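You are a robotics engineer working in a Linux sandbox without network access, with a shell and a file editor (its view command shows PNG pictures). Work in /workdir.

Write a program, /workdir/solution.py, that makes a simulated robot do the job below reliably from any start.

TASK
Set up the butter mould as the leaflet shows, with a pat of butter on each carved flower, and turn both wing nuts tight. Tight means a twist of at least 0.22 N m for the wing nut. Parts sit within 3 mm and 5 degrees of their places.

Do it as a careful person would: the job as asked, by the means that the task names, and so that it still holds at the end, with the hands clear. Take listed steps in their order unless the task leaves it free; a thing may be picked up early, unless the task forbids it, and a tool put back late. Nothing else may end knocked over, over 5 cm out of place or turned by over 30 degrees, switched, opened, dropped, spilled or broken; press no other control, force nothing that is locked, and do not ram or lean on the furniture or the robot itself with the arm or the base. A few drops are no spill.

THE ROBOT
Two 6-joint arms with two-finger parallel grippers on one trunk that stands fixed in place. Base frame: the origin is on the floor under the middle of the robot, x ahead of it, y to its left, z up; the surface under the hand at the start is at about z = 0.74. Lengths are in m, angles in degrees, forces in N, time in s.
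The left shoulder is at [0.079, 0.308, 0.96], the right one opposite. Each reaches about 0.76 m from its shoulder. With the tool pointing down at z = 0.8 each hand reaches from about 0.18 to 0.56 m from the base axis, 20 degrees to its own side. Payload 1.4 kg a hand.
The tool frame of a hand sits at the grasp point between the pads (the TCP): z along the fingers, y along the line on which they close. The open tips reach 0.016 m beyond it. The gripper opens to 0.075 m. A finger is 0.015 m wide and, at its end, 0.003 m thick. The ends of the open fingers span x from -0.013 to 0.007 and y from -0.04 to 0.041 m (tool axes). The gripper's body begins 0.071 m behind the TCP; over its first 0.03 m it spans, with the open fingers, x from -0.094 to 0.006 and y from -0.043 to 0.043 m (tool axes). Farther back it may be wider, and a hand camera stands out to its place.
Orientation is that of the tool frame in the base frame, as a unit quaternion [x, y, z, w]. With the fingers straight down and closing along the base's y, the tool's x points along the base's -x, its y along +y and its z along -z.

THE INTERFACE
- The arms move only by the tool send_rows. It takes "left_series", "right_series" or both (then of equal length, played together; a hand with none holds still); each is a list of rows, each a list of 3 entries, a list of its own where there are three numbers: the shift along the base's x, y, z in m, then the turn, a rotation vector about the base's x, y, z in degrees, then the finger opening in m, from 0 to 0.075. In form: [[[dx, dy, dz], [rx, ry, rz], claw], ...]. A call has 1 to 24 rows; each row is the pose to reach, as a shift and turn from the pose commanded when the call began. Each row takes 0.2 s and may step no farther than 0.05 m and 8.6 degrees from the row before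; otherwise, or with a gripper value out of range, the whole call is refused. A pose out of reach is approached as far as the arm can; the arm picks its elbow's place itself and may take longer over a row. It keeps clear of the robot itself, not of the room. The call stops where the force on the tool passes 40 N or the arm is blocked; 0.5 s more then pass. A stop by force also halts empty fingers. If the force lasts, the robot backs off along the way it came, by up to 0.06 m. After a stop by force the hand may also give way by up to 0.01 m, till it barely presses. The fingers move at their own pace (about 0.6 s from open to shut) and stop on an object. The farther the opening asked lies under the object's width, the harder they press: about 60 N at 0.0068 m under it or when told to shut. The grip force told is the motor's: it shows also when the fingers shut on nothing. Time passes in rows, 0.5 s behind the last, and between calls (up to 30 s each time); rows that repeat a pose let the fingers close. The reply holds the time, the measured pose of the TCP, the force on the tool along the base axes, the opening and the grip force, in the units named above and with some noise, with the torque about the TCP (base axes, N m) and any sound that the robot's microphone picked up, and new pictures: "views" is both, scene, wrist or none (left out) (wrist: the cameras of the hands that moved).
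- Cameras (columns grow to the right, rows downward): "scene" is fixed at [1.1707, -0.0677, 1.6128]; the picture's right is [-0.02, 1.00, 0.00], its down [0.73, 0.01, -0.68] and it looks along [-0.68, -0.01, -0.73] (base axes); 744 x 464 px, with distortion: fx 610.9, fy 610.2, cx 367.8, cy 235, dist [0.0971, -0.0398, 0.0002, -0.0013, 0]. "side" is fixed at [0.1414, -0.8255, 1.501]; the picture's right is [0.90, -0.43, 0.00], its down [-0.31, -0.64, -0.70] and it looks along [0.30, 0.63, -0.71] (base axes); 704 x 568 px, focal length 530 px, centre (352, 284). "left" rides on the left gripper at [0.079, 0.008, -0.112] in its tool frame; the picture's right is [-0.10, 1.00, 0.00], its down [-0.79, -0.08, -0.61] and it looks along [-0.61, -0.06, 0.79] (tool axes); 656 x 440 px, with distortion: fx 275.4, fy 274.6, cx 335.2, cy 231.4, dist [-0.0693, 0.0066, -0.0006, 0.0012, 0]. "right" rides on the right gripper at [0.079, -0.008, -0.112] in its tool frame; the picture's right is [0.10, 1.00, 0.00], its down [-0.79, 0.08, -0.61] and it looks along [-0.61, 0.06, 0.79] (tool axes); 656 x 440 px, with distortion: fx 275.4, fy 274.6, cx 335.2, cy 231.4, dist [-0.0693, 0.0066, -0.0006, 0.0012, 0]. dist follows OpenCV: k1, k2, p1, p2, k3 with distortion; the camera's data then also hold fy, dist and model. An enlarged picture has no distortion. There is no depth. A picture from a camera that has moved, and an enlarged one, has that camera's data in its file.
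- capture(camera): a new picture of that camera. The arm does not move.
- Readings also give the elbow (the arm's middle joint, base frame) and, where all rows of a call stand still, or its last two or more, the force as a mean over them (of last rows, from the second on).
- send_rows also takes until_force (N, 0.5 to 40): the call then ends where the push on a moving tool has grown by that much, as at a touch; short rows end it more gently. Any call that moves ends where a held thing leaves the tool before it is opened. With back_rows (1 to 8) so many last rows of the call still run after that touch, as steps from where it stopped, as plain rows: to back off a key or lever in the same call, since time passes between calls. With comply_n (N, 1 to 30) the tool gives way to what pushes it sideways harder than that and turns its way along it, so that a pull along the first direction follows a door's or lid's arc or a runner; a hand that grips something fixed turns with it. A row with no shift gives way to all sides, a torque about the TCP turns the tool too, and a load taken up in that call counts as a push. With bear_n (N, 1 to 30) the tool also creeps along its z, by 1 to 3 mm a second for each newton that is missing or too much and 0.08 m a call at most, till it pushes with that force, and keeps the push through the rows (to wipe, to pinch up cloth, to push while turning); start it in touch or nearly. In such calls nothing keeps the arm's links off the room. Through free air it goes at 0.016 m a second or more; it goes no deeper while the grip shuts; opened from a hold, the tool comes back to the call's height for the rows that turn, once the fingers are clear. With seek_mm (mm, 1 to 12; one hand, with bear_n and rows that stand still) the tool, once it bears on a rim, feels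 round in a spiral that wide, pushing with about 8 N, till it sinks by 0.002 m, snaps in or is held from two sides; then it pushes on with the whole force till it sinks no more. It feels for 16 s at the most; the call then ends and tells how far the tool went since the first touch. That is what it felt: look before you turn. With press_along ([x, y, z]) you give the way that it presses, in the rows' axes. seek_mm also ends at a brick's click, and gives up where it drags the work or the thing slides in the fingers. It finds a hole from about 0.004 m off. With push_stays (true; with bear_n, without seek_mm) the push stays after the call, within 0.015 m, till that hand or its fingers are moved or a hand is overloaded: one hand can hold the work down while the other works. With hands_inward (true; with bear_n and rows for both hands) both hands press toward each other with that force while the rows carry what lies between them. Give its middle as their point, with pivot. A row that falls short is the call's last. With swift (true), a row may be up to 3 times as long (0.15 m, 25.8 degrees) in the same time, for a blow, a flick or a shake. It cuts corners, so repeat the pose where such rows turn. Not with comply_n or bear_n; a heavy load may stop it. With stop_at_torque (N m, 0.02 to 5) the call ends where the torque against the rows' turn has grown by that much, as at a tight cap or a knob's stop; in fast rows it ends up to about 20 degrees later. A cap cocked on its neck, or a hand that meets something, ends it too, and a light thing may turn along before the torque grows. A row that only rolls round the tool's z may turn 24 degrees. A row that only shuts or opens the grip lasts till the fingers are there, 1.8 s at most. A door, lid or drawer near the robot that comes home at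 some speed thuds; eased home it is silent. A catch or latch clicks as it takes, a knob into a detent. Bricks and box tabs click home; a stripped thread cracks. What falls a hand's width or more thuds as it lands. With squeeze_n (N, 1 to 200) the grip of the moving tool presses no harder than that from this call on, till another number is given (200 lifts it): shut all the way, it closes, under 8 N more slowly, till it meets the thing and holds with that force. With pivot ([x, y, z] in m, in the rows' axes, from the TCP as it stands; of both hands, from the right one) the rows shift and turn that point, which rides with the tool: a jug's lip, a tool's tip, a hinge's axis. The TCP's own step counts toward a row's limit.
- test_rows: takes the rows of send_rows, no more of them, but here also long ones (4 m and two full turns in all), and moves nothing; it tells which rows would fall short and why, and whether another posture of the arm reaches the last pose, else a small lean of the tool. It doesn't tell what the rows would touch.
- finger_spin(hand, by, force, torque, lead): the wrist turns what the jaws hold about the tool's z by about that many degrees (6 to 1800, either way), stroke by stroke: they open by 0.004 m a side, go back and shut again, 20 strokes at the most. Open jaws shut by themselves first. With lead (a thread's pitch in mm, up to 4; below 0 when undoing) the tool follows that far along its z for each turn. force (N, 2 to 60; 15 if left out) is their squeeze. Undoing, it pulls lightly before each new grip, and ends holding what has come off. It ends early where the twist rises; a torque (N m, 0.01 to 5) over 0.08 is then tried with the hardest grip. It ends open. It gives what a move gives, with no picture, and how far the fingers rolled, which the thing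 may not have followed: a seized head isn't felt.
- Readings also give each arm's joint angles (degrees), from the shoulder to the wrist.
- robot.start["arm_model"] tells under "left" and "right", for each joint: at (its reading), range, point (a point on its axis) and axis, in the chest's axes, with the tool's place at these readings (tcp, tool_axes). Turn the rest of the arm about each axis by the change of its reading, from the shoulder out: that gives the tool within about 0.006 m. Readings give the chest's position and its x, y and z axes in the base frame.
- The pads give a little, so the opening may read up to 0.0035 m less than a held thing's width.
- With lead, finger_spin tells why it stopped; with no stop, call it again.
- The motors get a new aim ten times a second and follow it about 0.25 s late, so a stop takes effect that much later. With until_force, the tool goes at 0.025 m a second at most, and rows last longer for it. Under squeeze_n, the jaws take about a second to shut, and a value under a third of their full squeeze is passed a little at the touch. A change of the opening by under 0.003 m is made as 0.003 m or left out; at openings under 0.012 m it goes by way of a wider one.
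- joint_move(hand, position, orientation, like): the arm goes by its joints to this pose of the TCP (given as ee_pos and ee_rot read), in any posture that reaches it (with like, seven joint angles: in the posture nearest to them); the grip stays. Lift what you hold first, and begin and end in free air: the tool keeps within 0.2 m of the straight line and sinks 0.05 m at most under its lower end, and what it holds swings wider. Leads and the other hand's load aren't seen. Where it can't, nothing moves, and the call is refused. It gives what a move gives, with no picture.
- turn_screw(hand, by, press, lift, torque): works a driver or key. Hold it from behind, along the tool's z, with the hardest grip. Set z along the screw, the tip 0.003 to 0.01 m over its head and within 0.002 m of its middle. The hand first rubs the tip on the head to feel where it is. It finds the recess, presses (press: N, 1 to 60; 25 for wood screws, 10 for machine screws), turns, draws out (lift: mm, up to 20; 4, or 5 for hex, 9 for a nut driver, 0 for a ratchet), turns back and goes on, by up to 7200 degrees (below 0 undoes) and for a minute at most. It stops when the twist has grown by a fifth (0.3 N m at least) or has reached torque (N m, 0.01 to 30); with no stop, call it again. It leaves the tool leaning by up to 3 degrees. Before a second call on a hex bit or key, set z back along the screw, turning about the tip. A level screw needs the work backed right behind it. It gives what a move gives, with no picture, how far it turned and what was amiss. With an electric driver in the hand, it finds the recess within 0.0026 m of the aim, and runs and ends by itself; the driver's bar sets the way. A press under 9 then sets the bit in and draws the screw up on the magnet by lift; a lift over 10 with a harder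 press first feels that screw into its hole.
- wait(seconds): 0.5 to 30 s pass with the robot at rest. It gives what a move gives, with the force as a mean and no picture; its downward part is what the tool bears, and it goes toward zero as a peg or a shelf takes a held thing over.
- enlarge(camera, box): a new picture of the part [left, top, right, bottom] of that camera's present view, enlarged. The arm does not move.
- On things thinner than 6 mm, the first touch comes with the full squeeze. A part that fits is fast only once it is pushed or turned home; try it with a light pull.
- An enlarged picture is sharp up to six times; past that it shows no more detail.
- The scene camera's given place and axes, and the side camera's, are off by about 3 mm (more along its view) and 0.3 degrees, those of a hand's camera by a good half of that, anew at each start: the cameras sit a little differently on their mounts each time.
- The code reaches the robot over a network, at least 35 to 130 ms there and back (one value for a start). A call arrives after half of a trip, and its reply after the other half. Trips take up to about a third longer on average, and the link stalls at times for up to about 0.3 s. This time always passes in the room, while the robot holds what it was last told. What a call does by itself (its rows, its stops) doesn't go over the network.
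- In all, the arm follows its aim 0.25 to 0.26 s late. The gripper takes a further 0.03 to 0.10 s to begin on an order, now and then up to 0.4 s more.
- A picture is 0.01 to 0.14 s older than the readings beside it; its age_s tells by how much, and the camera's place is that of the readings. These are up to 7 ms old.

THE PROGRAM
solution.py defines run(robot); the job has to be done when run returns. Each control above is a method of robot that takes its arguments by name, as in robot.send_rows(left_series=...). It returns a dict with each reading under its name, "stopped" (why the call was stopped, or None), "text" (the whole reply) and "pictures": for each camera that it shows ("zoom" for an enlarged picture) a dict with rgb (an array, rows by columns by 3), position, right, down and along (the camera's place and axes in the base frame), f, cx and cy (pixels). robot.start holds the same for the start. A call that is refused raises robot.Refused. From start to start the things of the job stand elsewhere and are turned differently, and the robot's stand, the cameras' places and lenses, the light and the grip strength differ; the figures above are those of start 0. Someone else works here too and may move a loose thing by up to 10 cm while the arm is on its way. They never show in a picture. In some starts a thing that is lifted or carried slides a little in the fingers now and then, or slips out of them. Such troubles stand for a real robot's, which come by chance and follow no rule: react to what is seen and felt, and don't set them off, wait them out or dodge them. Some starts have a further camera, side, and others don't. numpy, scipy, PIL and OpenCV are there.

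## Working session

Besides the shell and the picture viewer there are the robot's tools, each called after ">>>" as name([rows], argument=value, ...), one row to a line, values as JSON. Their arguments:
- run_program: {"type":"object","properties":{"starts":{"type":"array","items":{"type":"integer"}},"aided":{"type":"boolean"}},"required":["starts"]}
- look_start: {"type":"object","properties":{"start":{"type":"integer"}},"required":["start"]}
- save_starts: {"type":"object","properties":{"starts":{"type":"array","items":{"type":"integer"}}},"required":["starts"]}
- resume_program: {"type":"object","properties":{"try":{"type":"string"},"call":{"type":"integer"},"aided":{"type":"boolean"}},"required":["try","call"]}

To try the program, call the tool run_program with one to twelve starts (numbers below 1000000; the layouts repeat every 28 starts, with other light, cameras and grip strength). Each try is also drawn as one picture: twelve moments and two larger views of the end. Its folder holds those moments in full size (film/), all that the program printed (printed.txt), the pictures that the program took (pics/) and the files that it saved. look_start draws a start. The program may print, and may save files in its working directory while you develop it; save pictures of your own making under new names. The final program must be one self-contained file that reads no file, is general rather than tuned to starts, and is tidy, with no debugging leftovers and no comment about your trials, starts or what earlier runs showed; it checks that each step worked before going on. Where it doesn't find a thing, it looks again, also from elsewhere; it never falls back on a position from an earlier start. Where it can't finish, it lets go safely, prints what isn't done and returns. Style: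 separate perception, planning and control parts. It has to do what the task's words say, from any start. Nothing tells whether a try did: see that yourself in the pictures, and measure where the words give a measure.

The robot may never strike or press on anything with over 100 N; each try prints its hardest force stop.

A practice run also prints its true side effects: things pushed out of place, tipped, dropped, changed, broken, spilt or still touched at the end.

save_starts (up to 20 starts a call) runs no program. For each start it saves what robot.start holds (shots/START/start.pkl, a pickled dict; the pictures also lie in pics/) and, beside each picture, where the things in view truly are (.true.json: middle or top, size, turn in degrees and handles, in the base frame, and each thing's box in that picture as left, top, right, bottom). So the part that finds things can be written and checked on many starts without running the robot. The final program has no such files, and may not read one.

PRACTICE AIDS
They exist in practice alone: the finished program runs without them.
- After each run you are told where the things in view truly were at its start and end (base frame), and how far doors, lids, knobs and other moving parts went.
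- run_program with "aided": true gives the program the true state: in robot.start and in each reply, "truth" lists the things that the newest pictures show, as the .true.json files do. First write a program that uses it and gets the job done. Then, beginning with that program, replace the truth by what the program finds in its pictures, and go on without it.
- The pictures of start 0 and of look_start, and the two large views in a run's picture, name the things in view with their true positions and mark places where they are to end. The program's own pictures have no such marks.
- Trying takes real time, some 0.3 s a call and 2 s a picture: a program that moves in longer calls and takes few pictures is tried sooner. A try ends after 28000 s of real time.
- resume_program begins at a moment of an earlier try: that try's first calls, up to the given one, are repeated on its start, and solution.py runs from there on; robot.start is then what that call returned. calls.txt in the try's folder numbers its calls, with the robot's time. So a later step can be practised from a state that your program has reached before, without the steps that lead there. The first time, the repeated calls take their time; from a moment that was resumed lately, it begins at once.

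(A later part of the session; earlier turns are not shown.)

View /workdir/v/m.png

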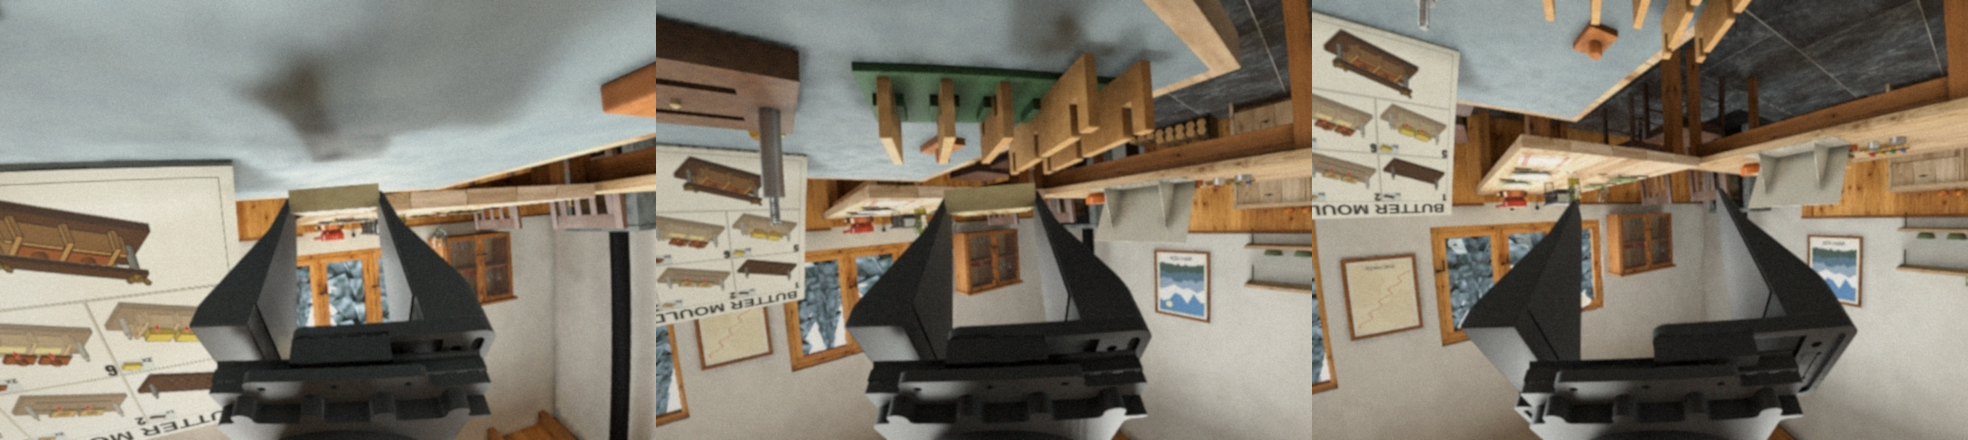

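```bash
cd /workdir; wc -l src/*.py; cat src/head.txt; cat src/geom.py src/kin.py src/shapes.py
```

```text
   137 src/control.py
    51 src/explore.py
   294 src/finding.py
    90 src/geom.py
   118 src/harness.py
   174 src/job.py
    70 src/kin.py
   401 src/planning.py
   205 src/shapes.py
   466 src/skills.py
   289 src/vision.py
   387 src/world.py
  2682 total
"""Sets up the butter mould as its leaflet shows and turns both wing nuts tight.

Perception fits edge models of the parts to the pictures and keeps them, with the errors of the arms and cameras, in
one Kalman filter. Planning chooses grasps, stopovers and paths from that model. Control moves the arms by true poses
and checks each step by eye and by feel. The job follows the leaflet and plans anew after any trouble.
"""
import functools
import itertools
import math

import cv2
import numpy as np
from scipy.spatial.transform import Rotation

# ---------------------------------------------------------------- geometry

UP = np.array([0.0, 0.0, 1.0])
MM = 0.001
DEG = math.pi / 180


def unit(v):
    v = np.asarray(v, float)
    return v / (np.linalg.norm(v, axis=-1, keepdims=True) + 1e-12)


def norm(v):
    return float(np.linalg.norm(v))


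def exp_rot(v):
    return cv2.Rodrigues(np.asarray(v, float).reshape(3, 1))[0]


def log_rot(rot):
    return Rotation.from_matrix(rot).as_rotvec()


def rot_x(a):
    return exp_rot([a, 0, 0])


def rot_y(a):
    return exp_rot([0, a, 0])


def rot_z(a):
    return exp_rot([0, 0, a])


def pose(rot=None, pos=(0, 0, 0)):
    m = np.eye(4)
    if rot is not None:
        m[:3, :3] = rot
    m[:3, 3] = pos
    return m


def shift(x, y, z):
    return pose(None, (x, y, z))


def inv(m):
    return pose(m[:3, :3].T, -m[:3, :3].T @ m[:3, 3])


def apply(m, pts):
    return np.asarray(pts, float) @ m[:3, :3].T + m[:3, 3]


def moved(m, by=(0, 0, 0), turn=None):
    """The pose m shifted, and turned about its own origin, in the outer frame's axes."""
    return pose(m[:3, :3] if turn is None else exp_rot(turn) @ m[:3, :3], m[:3, 3] + by)


def pose_gap(a, b):
    """Shift and turn that take pose a to pose b."""
    return b[:3, 3] - a[:3, 3], log_rot(b[:3, :3] @ a[:3, :3].T)


def yaw_of(m):
    return math.atan2(m[1, 0], m[0, 0])


def wrap(a, period=2 * math.pi):
    return (a + period / 2) % period - period / 2


def dots(path, spacing):
    path = np.array(path, float)
    return np.vstack([np.linspace(a, b, int(norm(b - a) / spacing) + 2)[:-1] for a, b in zip(path, path[1:])] + [path[-1]])


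def tool_rot(heading, lean):
    """Fingers closing level, leaning from straight down toward `heading` (away from the camera)."""
    return rot_z(heading) @ rot_y(math.pi - lean)
from geom import *


class Kinematics:
    """Closed-form model of one arm. Joints: swing, shoulder, elbow, pitch, side, roll (radians)."""

    def __init__(self, model, chest):
        keep = [0, 1, 3, 4, 5, 6]
        point = np.array(model["point"])[keep] + chest
        axis = unit(np.array(model["axis"])[keep])
        at = np.array(model["at"])[keep] * DEG
        tool = pose(Rotation.from_matrix(np.array(model["tool_axes"]).T).as_matrix(), model["tcp"] + chest)
        along = tool[:3, 2]
        wrist = point[5] + along * ((point[4] - point[5]) @ along)
        self.foot = np.array([point[0][0], point[0][1], point[1][2]])
        self.offset = norm((point[1] - point[0])[:2])
        self.upper = norm(point[2] - point[1])
        self.fore = norm(point[3] - point[2])
        self.neck = norm(wrist - point[3])
        self.wrist = apply(inv(tool), wrist) * [1, 0, 1]
        q = self.solve(tool)[0]
        natural = self.frames(q)[1]
        self.sign = np.sign((natural * axis).sum(1))
        self.zero = q - self.sign * at
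        ends = np.array(model["range"])[keep] * DEG * self.sign[:, None] + self.zero[:, None]
        self.low, self.high = ends.min(1), ends.max(1)

    def solve(self, tool):
        """Joint angles for tool poses (..., 4, 4), and how far short of full stretch the arm is."""
        x, z = tool[..., :3, 0], tool[..., :3, 2]
        w = tool[..., :3, :3] @ self.wrist + tool[..., :3, 3] - self.foot
        swing = np.arctan2(w[..., 1], w[..., 0])
        c, s = np.cos(swing), np.sin(swing)
        z_out, z_side = c * z[..., 0] + s * z[..., 1], c * z[..., 1] - s * z[..., 0]
        x_out, x_side = c * x[..., 0] + s * x[..., 1], c * x[..., 1] - s * x[..., 0]
        aim = np.arctan2(z_out, z[..., 2]) % (2 * np.pi)
        side = np.arcsin(np.clip(z_side, -1, 1))
        ca, sa = np.cos(aim), np.sin(aim)
        roll = np.arctan2(x_side * np.cos(side) - (x_out * sa + x[..., 2] * ca) * np.sin(side),
                          x_out * ca - x[..., 2] * sa)
        out = np.hypot(w[..., 0], w[..., 1]) - self.offset - self.neck * sa
        high = w[..., 2] - self.neck * ca
        span = np.hypot(out, high)
        elbow = np.arccos(np.clip((span ** 2 - self.upper ** 2 - self.fore ** 2) / (2 * self.upper * self.fore), -1, 1))
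        shoulder = np.arctan2(out, high) - np.arctan2(self.fore * np.sin(elbow), self.upper + self.fore * np.cos(elbow))
        q = np.stack([swing, shoulder, elbow, aim - shoulder - elbow, side, roll], -1)
        return q, self.upper + self.fore - span

    def frames(self, q):
        """Points on the joints' axes, the axes, and the tool's pose."""
        rot = rot_z(q[0])
        points, axes = [self.foot], [UP]
        p = self.foot + rot[:, 0] * self.offset
        for angle, length in zip(q[1:4], (self.upper, self.fore, self.neck)):
            points.append(p)
            axes.append(rot[:, 1])
            rot = rot @ rot_y(angle)
            p = p + rot[:, 2] * length
        axes.append(-rot[:, 0])
        rot = rot @ rot_x(-q[4])
        axes.append(rot[:, 2])
        rot = rot @ rot_z(q[5])
        return np.array(points + [p, p]), np.array(axes), pose(rot, p - rot @ self.wrist)

    def jacobian(self, q):
        points, axes, tool = self.frames(q)
        return np.vstack([np.cross(axes, tool[:3, 3] - points).T, axes.T])

    def from_reading(self, angles):
        return np.array(angles)[[0, 1, 3, 4, 5, 6]] * DEG * self.sign + self.zero
from geom import *
from scipy.spatial import ConvexHull


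class Shape:
    """A part as the cameras see it: edges, upright cylinders, and convex solids that hide things. Built in mm."""

    def __init__(self, name, size):
        self.name, self.size = name, np.array(size) * MM
        self.lines, self.rods, self.solids = [], [], []

    def line(self, a, b, face1, face2, rounding=0.0, weight=1.0):
        self.lines.append([*np.multiply(a, MM), *np.multiply(b, MM), *face1, *face2, rounding * MM, weight])

    def prism(self, outline, low, high, rot=np.eye(3), rounding=0.0, ribs=True, inward=False, ends=(1, 1), weight=1.0):
        """Edges of an anticlockwise outline drawn out along z (of the frame rot); inward makes it a hollow."""
        pts = np.column_stack([outline, np.zeros(len(outline))])
        ahead = np.roll(pts, -1, 0)
        sides = unit(np.cross(ahead - pts, UP)) * (-1 if inward else 1)
        for i, (a, b) in enumerate(zip(pts, ahead)):
            for z, way, end in ((low, -1, ends[0]), (high, 1, ends[1])):
                if end:
                    self.line(rot @ (a + UP * z), rot @ (b + UP * z), rot @ sides[i], rot @ UP * way * np.sign(end),
                              rounding if end > 0 else 0, weight * abs(end))
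            if ribs:
                bulges = np.cross(sides[i - 1], sides[i])[2] > 0 and not inward
                self.line(rot @ (a + UP * low), rot @ (a + UP * high), rot @ sides[i - 1], rot @ sides[i],
                          rounding if bulges else 0, weight)

    def solid(self, corners):
        corners = np.array(corners, float) * MM
        self.solids.append((np.unique(ConvexHull(corners).equations.round(6), axis=0), corners))

    def block(self, xs, ys, zs):
        self.solid([(x, y, z) for x in xs for y in ys for z in zs])

    def rod(self, x, radius, low, high, rounding=0.0, ends=(-1, 1), weight=1.0):
        self.prism(circle(x, radius), low, high, rounding=rounding, ribs=False, ends=ends, weight=weight)
        self.rods.append([x * MM, radius * MM, low * MM, high * MM, weight])
        self.solid([(*p, z) for p in circle(x, radius, 8) for z in (low, high)])

    def done(self):
        self.lines, self.rods = np.array(self.lines).reshape(-1, 14), np.array(self.rods).reshape(-1, 5)
        self.corners = np.vstack([c for _, c in self.solids])
        rim = np.vstack([self.corners, *(dots(line.reshape(2, 3), 0.012) for line in self.lines[:, :6])])
        self.rim = rim[np.unique(np.rint(rim / 0.006), axis=0, return_index=True)[1]]
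        return self


def circle(x, radius, count=20):
    a = (np.arange(count) + 0.5) * 2 * math.pi / count
    radius = radius * 2 / (1 + math.cos(math.pi / count))
    return np.column_stack([x + radius * np.cos(a), radius * np.sin(a)])


def rectangle(half_x, half_y, y=0.0):
    return [(-half_x, y - half_y), (half_x, y - half_y), (half_x, y + half_y), (-half_x, y + half_y)]


STANDING = rot_x(math.pi / 2)


def make_box(name, x, y, z, rounding):
    s = Shape(name, (2 * x, 2 * y, z))
    s.prism(rectangle(x, y), 0, z, rounding=rounding)
    s.block((-x, x), (-y, y), (0, z))
    return s


def make_base():
    """A slab with two grooves, four pegs, and two threaded studs on collars."""
    s = Shape("base", (274, 124, 120))
    s.prism(rectangle(137, 62), 2, 24)
    s.block((-137, 137), (-62, 62), (2, 18))
    s.block((-137, 137), (-23.6, 23.6), (18, 24))
    for way in (-1, 1):
        s.block((-137, 137), (way * 34.4, way * 62), (18, 24))
        s.block((way * 98.5, way * 137), (-62, 62), (18, 24))
        s.prism(rectangle(98.5, 5.4, way * 29), 18, 24, ribs=False, inward=True, ends=(0, 1))
        s.rod(way * 118, 8, 24, 97)
        s.rod(way * 118, 3.6, 97, 120, rounding=1, ends=(0, 1))
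        for peg in (-20, 20):
            s.rod(way * 39 + peg, 3, 24, 29, rounding=1.5)
    return s.done()


def make_board(name, half, height, slots, half_slot, depth, from_top):
    s = Shape(name, (2 * half, 10, height))
    edge, floor = (height, height - depth) if from_top else (0, depth)
    notched = [(x + way * half_slot, z) for x in slots for way, z in ((-1, edge), (-1, floor), (1, floor), (1, edge))]
    outline = [(-half, edge), *notched, (half, edge), (half, height - edge), (-half, height - edge)]
    s.prism(outline[::-1] if from_top else outline, -5, 5, STANDING, rounding=1.15)
    s.block((-half, half), (-5, 5), (floor, height - edge))
    walls = [-half, *(x + way * half_slot for x in slots for way in (-1, 1)), half]
    for span in zip(walls[::2], walls[1::2]):
        s.block(span, (-5, 5), (floor, edge))
    return s.done()


def make_butter(squeezed=(1, 1)):
    return make_box("butter pat", 32 * squeezed[0], 22 * squeezed[1], 28, 2).done()


def make_block():
    s = make_box("pressing block", 33, 23, 10.5, 1.4)
    s.rod(0, 10.2, 10.5, 32, rounding=1.4)
    return s.done()


def make_bar():
    s = make_box("press bar", 135, 14, 14, 1.3)
    for way in (-1, 1):
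        s.prism(circle(way * 118, 5.5), 0, 14, ribs=False, inward=True)
    return s.done()


def make_nut():
    s = Shape("wing nut", (46, 18, 23))
    s.rod(0, 9, 0, 12, ends=(1, 1))
    s.prism(circle(0, 4), 0, 12, ribs=False, inward=True)
    wing = np.array([(8, 2.4), (16.9, 5.3), (23, 16.4), (19.8, 23), (13.4, 23), (7.9, 12.1)])
    for outline in (wing, (wing * [-1, 1])[::-1]):
        s.prism(outline, -1.8, 1.8, STANDING, rounding=0.4)
        s.solid([(x, y, z) for x, z in outline for y in (-1.8, 1.8)])
    return s.done()


def make_rack():
    s = make_box("board stand", 122, 55, 8, 1)
    for x in range(-100, 101, 50):
        for near, far in ((x - 12, x - 6), (x + 6, x + 12)):
            s.prism([(near, -20), (far, -20), (far, 20), (near, 20)], 8, 20, rounding=1, ends=(0, 1), weight=0.3)
            s.block((near, far), (-20, 20), (8, 20))
    return s.done()


RACK_SLOTS = [("long side" if x < 0 else "cross board", pose(rot_z(math.pi / 2), (x * MM, 0, 8 * MM))) for x in range(-100, 101, 50)]


def make_full_rack():
    s = make_box("full stand", 122, 55, 8, 1)
    for kind, place in RACK_SLOTS:
        board = SHAPES[kind]
        for line in board.lines:
            s.line(*apply(place, line[:6].reshape(2, 3)) / MM, *line[6:12].reshape(2, 3) @ place[:3, :3].T, line[12] / MM)
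        for _, corners in board.solids:
            s.solid(apply(place, corners) / MM)
    return s.done()


def make_mould():
    """The room that the finished mould takes up."""
    s = make_box("mould", 140, 65, 24, 0)
    s.block((-100, 100), (-53, 53), (0, 74))
    s.block((-143, 143), (-20, 20), (0, 134))
    return s.done()


def make_leaflet():
    s = Shape("leaflet", (420, 193, 265))
    slope, front = math.radians(30), -94
    tilt = rot_x(-slope)
    s.prism([(-210, 0), (210, 0), (210, 304), (-210, 304)], -1.5, 1.5, tilt @ STANDING)
    s.lines = [[*np.add(row[:3], [0, front * MM, 0]), *np.add(row[3:6], [0, front * MM, 0]), *row[6:]] for row in s.lines]
    for low in range(0, 304, 38):
        s.solid([tilt @ (x, y, z) + (0, front, 0) for x in (-210, 210) for y in (-1.5, 1.5) for z in (low, low + 38)])
    s.prism(rectangle(210, 96), 0, 2, ribs=False, ends=(0, 1))
    s.block((-210, 210), (-96, 96), (0, 2))
    return s.done()


FINGER_BACK = np.array([(2.5, 16), (-5.7, 15), (-8.5, 12), (-12.1, 8), (-16.6, 3), (-20.8, -3), (-26.5, -12), (-34.1, -24),
                        (-56, -40), (-80, -45), (-94, -50), (-94, -70)])
FINGER_FRONT = np.array([(6.0, 3.0, 12), (6.2, 3.9, 6), (6.4, 5.1, -2), (6.6, 6.2, -10), (6.8, 8.7, -18), (7.0, 12, -26),
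                         (7.2, 15, -34), (7.2, 26, -52), (7.2, 26, -70)])


def make_finger(way):
    s = Shape("finger", (0, 0, 0))
    back = [(x, 0, z) for x, z in FINGER_BACK]
    front = [(x, way * y, z) for x, y, z in FINGER_FRONT]
    for a, b in zip(back[:7], back[1:]):
        s.line(a, b, (0, -way, 0), (-0.7, 0, 0.7))
    for a, b in zip(front[:6], front[1:]):
        s.line(a, b, (1, 0, 0), (0, way, 0))
    s.line((5, 0, 16), (5, way * 2, 16), (1, 0, 0), (0, 0, 1), weight=3)
    s.solid([(5, 0, 16), (5, way * 2, 16), (6.6, 0, -12), (-26, way * 6, -12), *back[1:7], *front[:4]])
    s.solid([(6.6, 0, -12), (7.2, 0, -70), (-26, way * 6, -12), (-70, way * 26, -60), (-70, 0, -60), back[6], *front[3:]])
    return s.done()


def make_palm():
    s = Shape("palm", (0, 0, 0))
    s.block((-94, 7), (-55, 55), (-105, -55))
    s.block((-76, -12), (-32, 32), (-190, -105))
    return s.done()


SHAPES = {shape.name: shape for shape in (
    make_base(), make_box("carved plate", 33, 23, 12, 0).done(), make_board("long side", 98, 56, (-78, 0, 78), 5.45, 28, True),
    make_board("cross board", 50, 50, (-29, 29), 5.5, 23, False), make_butter(), make_block(), make_bar(), make_nut(),
    make_rack(), make_box("slate", 90, 50, 8, 0.5).done(), make_leaflet())}
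FINGERS = (make_finger(-1), make_finger(1))
PALM, MOULD, FULL_RACK = make_palm(), make_mould(), make_full_rack()
BEAM = make_box("beam", 100, 400, 60, 0).done()
```

```bash
cd /workdir; cat src/planning.py
```

```text
from finding import *

# ---------------------------------------------------------------- planning

OPEN, STUD = 0.075, 0.118
SMALL_PARTS = ("carved plate", "pressing block", "press bar", "wing nut")
WING_TIP = 16.4 * MM
NUT_RESTS = [(LYING, 1.0)] + [(pose(rot_x(a * DEG), UP * 9 * MM * math.sin(a * DEG)), a / 40) for a in (0, 12, 26)]
HOME = (0.25, 0.46, 0.98, 29, 0)
HIGH_LOOKOUTS = [(0.25, 0.21, 0.98, -18, 0), (0.42, 0.14, 1.03, -15, 18), (0.42, 0.44, 1.03, 10, 18), HOME]
LOW_LOOKOUTS = [(0.22, 0.3, 0.93, 0, -12), (0.27, 0.05, 0.93, -45, -8), (0.48, 0.02, 0.95, -30, 22), (0.52, 0.28, 0.95, 0, 22),
                (0.42, 0.52, 0.95, 35, 15)]
PAD = np.array([-1, 0, 9]) * MM
TIP = np.array([(6.5, 16.4), (-7.5, 16.4), (-13, 8), (-17, 3)]) * MM


def raised(m, height):
    return moved(m, UP * height)


def between(a, b, part):
    d, turn = pose_gap(a, b)
    return moved(a, d * part, turn * part)


def box_dots(xs, ys, zs, spacing):
    grid = np.stack(np.meshgrid(*(np.linspace(a, b, int((b - a) / spacing) + 2) for a, b in (xs, ys, zs))), -1).reshape(-1, 3)
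    return grid[((grid == grid.min(0)) | (grid == grid.max(0))).any(1)]


class HandCloud:
    """Points on the gripper and its camera, in the tool frame."""

    def __init__(self):
        back = np.insert(np.vstack([TIP / MM, FINGER_BACK[5:]]), 1, 0, axis=1)
        thick = np.interp(-back[:, 2], -FINGER_FRONT[:, 2], FINGER_FRONT[:, 1])
        lines = (back, back + np.outer(thick, [0, 1, 0]), FINGER_FRONT, FINGER_FRONT * [1, 0, 1])
        finger = np.vstack([dots(line, 4)[dots(line, 4)[:, 2] > -4] for line in lines] + [dots(line, 10) for line in lines])
        camera = apply(pose(rot_y(-37.6 * DEG), (79, 0, -112)), box_dots((-11, 11), (-20, 20), (-22, 0), 12))
        body = np.vstack([box_dots((-94, 7), (-50, 50), (-105, -58), 15), box_dots((-74, -14), (-30, 30), (-190, -105), 22),
                          camera, dots([(-14, 0, -120), (74, 0, -120)], 12)])
        self.points = np.vstack([finger * [1, -1, 1], finger, body]) * MM
        self.side = np.outer(np.repeat([-0.5, 0.5, 0], [len(finger), len(finger), len(body)]), [0, 1, 0])
        self.tip = self.points[:, 2] > -5 * MM
        self.body = body * MM
        self.hull = self.at(OPEN)[ConvexHull(self.at(OPEN)).vertices]

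    def at(self, opening):
        return self.points + self.side * np.asarray(opening)[..., None, None]


CLOUD = HandCloud()


def pinch(x, y, low, heading, lean):
    """The tool pose with the pads over (x, y) and the lowest point of the fingers at the height `low`."""
    rot = tool_rot(heading, lean)
    pad = rot @ PAD
    return pose(rot, (x - pad[0], y - pad[1], low + (TIP @ [math.sin(lean), math.cos(lean)]).max()))


class Grasps:
    """The ways to hold a kind of part: tool poses in its frame, widths and costs. Rough ones only serve to fetch it."""

    def __init__(self, shape, exact, rough=()):
        def spares_part(tool):
            body = apply(tool, CLOUD.body) - UP * shape.size[2] / 2
            return (np.abs(body) - shape.size / 2).max(1).min() > 6 * MM

        rows = [(*row, group is rough) for group in (exact, rough) for row in group if spares_part(row[0])]
        self.tools, self.widths, self.costs, self.rough = (np.array(column) for column in zip(*rows))
        self.openings = np.minimum(self.widths + np.where(self.rough, 30, 17) * MM, OPEN)
        nut = shape.name == "wing nut"
        self.for_lying = nut & ((self.widths > 0.03) | self.rough)
        self.seating = np.where(self.rough | nut & (self.tools[:, 2, 2] > -0.999), np.inf, 0)

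    def costs_at(self, places):
        return np.where(self.for_lying == lies(places)[:, None], self.costs, np.inf)


def flat_grasps(low, sides, leans=range(-30, 51, 10), askew=(0,)):
    """Grasps on a pair of faces. Each side is a heading (degrees), a width and places along the faces (mm), with costs."""
    return [(pinch(*rot_z(heading * DEG)[:2, 0] * along * MM, low * MM, (heading + off) * DEG, lean * DEG), width * MM,
             cost + ((lean - 8) / 38) ** 2)
            for first, width, places in sides for heading in (first, first + 180)
            for along, cost in places for lean in leans for off in askew]


def knob_grasps(low, leans):
    return flat_grasps(low, [(heading, 20.4, [(0, 0.2 * (heading % 90 > 0))]) for heading in range(0, 180, 15)], leans)


def nut_grasps():
    """By the tips of the wings when it lies, by the boss when it stands, and roughly along its axis when it lies."""
    by_tips = [(inv(LYING) @ pinch(0, -WING_TIP, 0, heading * DEG, lean * DEG), 46 * MM, 0.4 * (lean == -30))
               for heading in (-90, 90) for lean in (-30, -20, -10, 0, 15, 30, 40, 48)]
    by_boss = [(pinch(0, 0, 2.5 * MM, heading * DEG, lean * DEG), 18 * MM, abs(lean) / 60)
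               for heading in (0, 180) for lean in (-20, 0, 20, 40)]
    by_ends = [(inv(LYING) @ pinch(0, -11 * MM, 0, heading * DEG, lean * DEG), 20 * MM, 1.0)
               for heading in (0, 180) for lean in (0, 20, 35, 47)]
    return by_tips + by_boss, by_ends


def lies(place):
    return np.abs(place[..., 2, 2]) < 0.7


def at_rest(place):
    """The pose in which a part that is let go about there rests on the table; a lying nut is taken as level."""
    if not lies(place):
        return pose(rot_z(yaw_of(place)), (*place[:2, 3], TABLE))
    return pose(rot_z(math.atan2(place[0, 2], -place[1, 2])), (*place[:2, 3], TABLE)) @ LYING


def stance(thing):
    """The pose of a part that its grasps refer to."""
    return at_rest(thing.pose) if thing.kind == "wing nut" else thing.pose


GRASPS = {kind: Grasps(SHAPES[kind], *groups) for kind, groups in {
    "carved plate": [flat_grasps(1.5, [(0, 46, [(0, 0), (-12, 0.3), (-20, 1.2)]), (90, 66, [(0, 0.8), (-11, 1.4)])],
                                 (*range(-30, 41, 10), 47)),
                     flat_grasps(2, [(0, 46, [(-24, 1.2)]), (90, 66, [(-15, 1.6)])], (15, 22, 28, 34, 41, 48, 54))
                     + flat_grasps(2, [(0, 46, [(-19, 1.6)])], (15, 25, 33, 41, 48, 54), (-20, 20))],
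    "butter pat": [flat_grasps(17, [(0, 44, [(0, 0)]), (90, 64, [(0, 1.2)])])],
    "pressing block": [knob_grasps(13, range(-30, 51, 10)) + knob_grasps(16, [58])],
    "long side": [flat_grasps(35, [(0, 10, [(-19, 0.1), (21, 0), (-36, 0.6), (38, 0.4)])])],
    "cross board": [flat_grasps(33, [(0, 10, [(-2, 0), (-7, 0.3)])])],
    "press bar": [flat_grasps(2, [(0, 28, [(0, 0), (25, 0.3), (-25, 0.5)])])],
    "wing nut": nut_grasps()}.items()}


class Relief:
    """How high everything stands on each cell, grown sideways by 2, 6 and 16 mm."""

    def __init__(self, floor, bodies):
        layer = np.zeros(Floor.SIZE, np.float32)
        for pts in sorted((apply(b.pose, c) for b in bodies for _, c in b.shape.solids), key=lambda c: c[:, 2].max()):
            Floor.paint(layer, pts, pts[:, 2].max())
        self.floor, self.heights = floor, np.maximum(layer, floor.heights)
        self.grown = np.stack([cv2.dilate(self.heights, cv2.getStructuringElement(cv2.MORPH_ELLIPSE, (k, k)))
                               for k in (3, 7, 17)])

    def above(self, pts, level):
        return pts[..., 2] - self.grown[(level, *Floor.cells(pts))]

    def crowding(self, tools, openings):
        """Cost of having the hand at these poses: infinite where it would touch, raised where it comes close."""
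        pts = CLOUD.at(openings) @ tools[:, :3, :3].transpose(0, 2, 1) + tools[:, None, :3, 3]
        level, margin = np.where(CLOUD.tip, 0, 1), np.where(CLOUD.tip, -0.5 * MM, 3 * MM)
        touches = (self.above(pts, level) < margin).any(1)
        return np.where(touches, np.inf, 0.6 * (self.above(pts, level + 1) < margin).any(1))

    def room(self, reserved=()):
        """Each cell's distance from the nearest one on which nothing may be put."""
        free = (self.floor.usable & (self.heights < TABLE + 3 * MM)).astype(np.uint8)
        for pts in reserved:
            Floor.paint(free, pts, 0)
        return cv2.distanceTransform(free, cv2.DIST_L2, 5) * Floor.CELL


def squeeze_cost(value, least, easy):
    return np.where(value < least, np.inf, 2 * np.clip((easy - value) / (easy - least), 0, None) ** 2)


def reach_cost(hand, tools):
    """How hard these tool poses are for the arm: infinite out of reach or with the hand in the table."""
    q, spare = hand.kin.solve(tools)
    q = q - hand.error[Hand.OFFSET]
    room = np.minimum(q - hand.kin.low, hand.kin.high - q)[..., [0, 1, 3, 4, 5]].min(-1)
    room = np.minimum(room, hand.kin.high[2] - q[..., 2] - 15 * DEG)
    lowest = (tools[..., 2, :3] @ CLOUD.hull.T).min(-1) + tools[..., 2, 3]
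    cost = squeeze_cost(spare, 2 * MM, 45 * MM) + squeeze_cost(room, 4 * DEG, 22 * DEG)
    return np.where(lowest > TABLE - 1 * MM, cost, np.inf)


def footprint(shape, where, margin=0.0):
    half = shape.size[:2] / 2 + margin
    return apply(where, box_dots((-half[0], half[0]), (-half[1], half[1]), (0, 0), 0.012))


def mirrored(hand, x, y, z, heading, lean):
    """A tool pose that is given for the left hand, on this hand's side."""
    side = np.sign(hand.kin.foot[1])
    return pose(tool_rot(side * heading * DEG, lean * DEG), (x, side * y, z))


class Move:
    """One pick and place. `tool` is the grasp in the part's frame; `goal` is None for a place on the table."""

    def __init__(self, cost, thing, hand, grasp, place, goal):
        self.cost, self.thing, self.hand, self.place, self.goal, self.tries = cost, thing, hand, place, goal, 0
        self.tool, self.width, self.opening, self.rough = grasp


class Planner:
    REGRASP = 2.5

    def __init__(self, world):
        self.world, self.floor = world, Floor()
        self.hands = list(world.hands.values())
        self.reserved = []

    def relief(self, *without):
        return Relief(self.floor, [t for t in self.world.things if t not in without and not t.holder])

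    def spots(self, thing, relief):
        """Resting poses on free table, and their costs."""
        room = relief.room(self.reserved)
        grid = np.mgrid[0.2:0.6:0.02, -0.6:0.6:0.02].reshape(2, -1).T
        space = room[Floor.cells(grid)] - min(norm(thing.shape.size[:2]) / 2, 0.045)
        chosen = []
        for hand in self.hands:
            cost = squeeze_cost(space, 0.012, 0.06) + ((np.linalg.norm(grid - hand.kin.foot[:2], axis=1) - 0.33) / 0.2) ** 2
            for _ in range(14):
                best = np.argmin(cost)
                if cost[best] < np.inf:
                    chosen.append((grid[best], squeeze_cost(space[best], 0.012, 0.06)))
                    cost[np.linalg.norm(grid - grid[best], axis=1) < 0.045] = np.inf
        nut = thing.kind == "wing nut"
        found = [(pose(rot_z(yaw * DEG), (*at, TABLE)) @ rest, cost + extra + norm(at - thing.pose[:2, 3]))
                 for at, cost in chosen for yaw in range(0, 360, 20)
                 for rest, extra in (NUT_RESTS if nut else [(np.eye(4), 0)])]
        found = [row for row in found if nut or room[Floor.cells(footprint(thing.shape, row[0]))].min() > 0.015]
        return np.array([p for p, _ in found]).reshape(-1, 4, 4), np.array([c for _, c in found])

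    def route(self, thing, goals, hands, aside=False, later=None, without=None):
        """The first move of the cheapest way to a goal in one of these hands, by way of the table if need be or if
        `aside`. `later` is the relief from which the part would be fetched if it is not to be built in yet."""
        grasps, relief = GRASPS[thing.kind], self.relief(thing, without)
        stopover = self.REGRASP * (3 if thing.kind in ("long side", "cross board", "butter pat") else 1)

        def reach(places, lift):
            tools = places[:, None] @ grasps.tools
            return np.array([np.maximum(reach_cost(hand, tools), reach_cost(hand, tools + shift(0, 0, lift) - np.eye(4)))
                             for hand in self.hands])

        def crowding(among, place, openings=grasps.openings):
            return among.crowding(place @ grasps.tools, openings)

        start, places, count = stance(thing), np.array(goals), len(goals)
        here = reach(start[None], 0.03) + grasps.costs_at(start[None])
        for hand, tool in thing.failed_grasps:
            here[self.hands.index(hand), 0, np.abs(grasps.tools - tool).max((1, 2)) < 1e-6] += 1.5
        now, then = (here + crowding(among, start) for among in (relief, later or relief))
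        putting = reach(places, 0.04) + grasps.seating
        putting += 0 if later else [crowding(relief, p, grasps.widths + 6 * MM) for p in places]
        putting[[hand not in hands for hand in self.hands]] = np.inf
        picking, rests = np.full_like(putting, np.inf), places
        if aside or (then + putting).min() > stopover:
            spots, spot_costs = self.spots(thing, relief)
            places, rests = np.vstack([places, spots]), np.array([*places, *map(at_rest, spots)])
            putting = np.hstack([putting, reach(spots, 0.03)])
            picking = np.hstack([picking, reach(rests[count:], 0.03) + grasps.costs_at(rests[count:])
                                 + spot_costs[:, None] + stopover])
        checked, final = set(range(count)), np.arange(len(places)) < count
        here = np.where(final[:, None], np.inf if aside else then, now)
        while True:
            onward = [np.where(final, 0.0, np.inf)]
            for _ in range(2):
                held = (putting + onward[-1][:, None]).min(1, keepdims=True)
                onward.append(np.where(final, 0.0, (picking + held).min((0, 2))))
            total = here + putting + onward[2][:, None]
            if total.min() == np.inf:
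                return None
            h, p, g = np.unravel_index(np.argmin(total), total.shape)
            second = np.argmin((picking[:, p:p + 1] + putting).min((0, 2)) + onward[1])
            if p < count or {p, second} <= checked:
                grasp = grasps.tools[g], grasps.widths[g], grasps.openings[g], grasps.rough[g]
                return Move(total.min(), thing, self.hands[h], grasp, places[p], p if p < count else None)
            for spot in {p, second} - checked:
                putting[:, spot] += crowding(relief, places[spot])
                picking[:, spot] += np.maximum(*(crowding(among, rests[spot]) for among in (relief, later or relief)))
                checked.add(spot)

    def aside(self, hand):
        """The move that puts what the hand holds on the table, as it is held."""
        thing, relief = hand.load, self.relief()
        spots, costs = self.spots(thing, relief)
        tools = spots @ inv(thing.grip)
        costs = costs + np.minimum(reach_cost(hand, tools), 50)
        few = np.argsort(costs)[:60]
        best = few[np.argmin(costs[few] + np.minimum(relief.crowding(tools[few], np.full(len(few), OPEN)), 20))]
        grasp = inv(thing.grip), hand.width + 2 * MM, min(hand.width + 19 * MM, OPEN), False
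        return Move(costs[best], thing, hand, grasp, spots[best], None)

    def vantages(self, point):
        """Hands and tool poses that look down on the point, from a few sides."""
        relief = self.relief()
        for distance, swerve in ((0.17, 0), (0.22, 35), (0.22, -35), (0.13, 0)):
            options = []
            for hand in self.hands:
                heading = math.atan2(*(point - hand.kin.foot)[1::-1]) + swerve * DEG
                for lean in np.array([-10, 0, 15, 30, 45]) * DEG:
                    rot = tool_rot(heading, lean)
                    tool = pose(rot, [*point[:2], TABLE] - rot[:, 2] * distance + rot[:, 0] * 0.025)
                    cost = reach_cost(hand, tool) + relief.crowding(raised(tool, -0.03)[None], np.array([OPEN]))[0]
                    options.append((cost + abs(lean) + norm((point - hand.kin.foot)[:2]), hand, tool))
            cost, hand, tool = min(options, key=lambda row: row[0])
            if cost < np.inf:
                yield hand, tool

    def lookouts(self, rows):
        """Hands and tool poses for these views of the table, as far as there is room for them."""
        relief = self.relief()
        for hand in self.hands:
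            for tool in (mirrored(hand, *row) for row in rows):
                if relief.crowding(raised(tool, -0.03)[None], np.array([OPEN]))[0] < np.inf:
                    yield hand, tool

    def path(self, hand, goal, opening):
        """Tool poses that lead to the goal: up, over what is in the way, and down."""
        relief, start = self.relief(), hand.tool
        cloud = np.vstack([CLOUD.at(max(opening, hand.width))[::2]]
                          + [apply(t.grip, t.shape.rim) for t in self.world.things if t.holder is hand])
        best = (-np.inf, None)
        for tuck in (0.0, 0.12):
            for level in TABLE + np.array([0.025, 0.05, 0.08, 0.11, 0.14, 0.18]):
                ends = [raised(m, max(0.0, level - apply(m, cloud)[:, 2].min())) for m in (start, goal)]
                a, b = (hand.joints_for(m) for m in ends)
                middle = hand.true_tool((a + b) / 2)
                inward = unit((hand.kin.foot - middle[:3, 3]) * [1, 1, 0]) * tuck
                middle = moved(middle, inward + UP * max(0.0, level - apply(middle, cloud)[:, 2].min()))
                c = hand.joints_for(middle)
                steps = [np.linspace(p, q, int(np.abs(q - p).max() / (3 * DEG)) + 2) for p, q in ((a, c), (c, b))]
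                gap = min(relief.above(apply(hand.true_tool(q), cloud), 2).min() for q in np.vstack(steps))
                if gap > best[0] + 2 * MM:
                    best = (gap, [ends[0], middle, ends[1]])
                if gap > 0.018:
                    return best[1]
        return best[1]

    def loose(self):
        return [t for t in self.world.things if t.kind in SMALL_PARTS and not t.base]

    def lying_on(self, base, where):
        """The loose parts that would be in the way of the base at this pose."""
        def gap(thing):
            pts = apply(inv(where) @ thing.pose, thing.shape.rim)
            return (np.abs(pts[:, :2]) - base.shape.size[:2] / 2).max(1).min()

        return [t for t in self.loose() if gap(t) < 0.025]

    def site(self, base):
        """Where the base is best worked on."""
        room = self.relief(base, *self.loose()).room()
        outline = footprint(base.shape, np.eye(4))
        best = (np.inf, base.pose)
        for yaw in np.arange(30, 151, 10) * DEG:
            for x, y in np.mgrid[0.29:0.5:0.015, -0.18:0.21:0.015].reshape(2, -1).T:
                cost = ((x - 0.35) / 0.055) ** 2 + ((y - 0.01) / 0.07) ** 2 + ((yaw - math.pi / 2) / 0.4) ** 2
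                if cost < best[0]:
                    where = pose(rot_z(yaw_of(base.pose) + wrap(yaw - yaw_of(base.pose), math.pi)), (x, y, TABLE))
                    cost += squeeze_cost(room[Floor.cells(apply(where, outline))].min(), 0.012, 0.05)
                    cost += sum({"wing nut": 0.1, "press bar": 1.5}.get(t.kind, 0.7) for t in self.lying_on(base, where))
                    best = min(best, (cost, where), key=lambda row: row[0])
        return best[1]

    def carry_base(self, base, site):
        """For each hand its tool poses on a stud at both ends of the base's way, and how high the base must be lifted."""
        relief = self.relief(base)
        turns = [(heading * DEG, lean * DEG) for lean in range(0, 51, 16) for heading in range(-180, 180, 15)]
        upright = np.array([pinch(0, 0, 0.062, *turn) for turn in turns])
        headings, leans = np.array(turns).T
        options = []
        for where in (site, site @ pose(rot_z(math.pi))):
            turn = wrap(yaw_of(where) - yaw_of(base.pose))
            twist = wrap(headings - headings[:, None] - turn) ** 2 + np.where(leans == leans[:, None], 0, np.inf)
            for ways in ((-1, 1), (1, -1)):
                holds = []
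                for hand, way in zip(self.hands, ways):
                    ends = [upright + shift(*apply(m, [way * STUD, 0, 0])) - np.eye(4) for m in (base.pose, where)]
                    costs = [reach_cost(hand, e) + relief.crowding(e, np.full(len(e), 0.045))
                             + wrap(headings - math.atan2(*(e[0, :3, 3] - hand.kin.foot)[1::-1])) ** 2 for e in ends]
                    both = costs[0][:, None] + costs[1] + twist + (leans - 0.4) ** 2
                    holds.append([(both[i].min(), (ends[0][i], ends[1][both[i].argmin()])) for i in both.min(1).argsort()[:16]])
                options += [(turn ** 2 + a + b, dict(zip(self.hands, tools)), where)
                            for (a, b), tools in (zip(*pair) for pair in itertools.product(*holds))]
        best = (np.inf, None)
        for cost, tools, where in sorted(options, key=lambda row: row[0]):
            if cost < best[0]:
                gap = min(self.apart({hand: between(*ends, part) for hand, ends in tools.items()}) for part in (0, 0.5, 1))
                best = min(best, (cost + squeeze_cost(gap, 0.05, 0.1), tools, where), key=lambda row: row[0])
        if best[1] is None:
            return None
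        swept = np.vstack([footprint(base.shape, between(base.pose, best[2], part)) for part in np.linspace(0, 1, 20)])
        highest = relief.grown[(1, *Floor.cells(swept))].max() - TABLE
        return best[1], best[2], highest + 0.015 if highest > 2 * MM else 0.0

    def apart(self, tools):
        """The gap between the two arms with their tools at these poses."""
        clouds = []
        for hand, tool in tools.items():
            joints = hand.kin.frames(hand.joints_for(tool))[0]
            links = dots(joints[2:5], 0.03)
            clouds.append((np.vstack([apply(tool, CLOUD.at(OPEN)[::4]), links]), len(links)))
        (a, a_links), (b, b_links) = clouds
        gaps = np.linalg.norm(a[:, None] - b, axis=2)
        gaps[-a_links:] -= 0.04
        gaps[:, -b_links:] -= 0.04
        return gaps.min()
```

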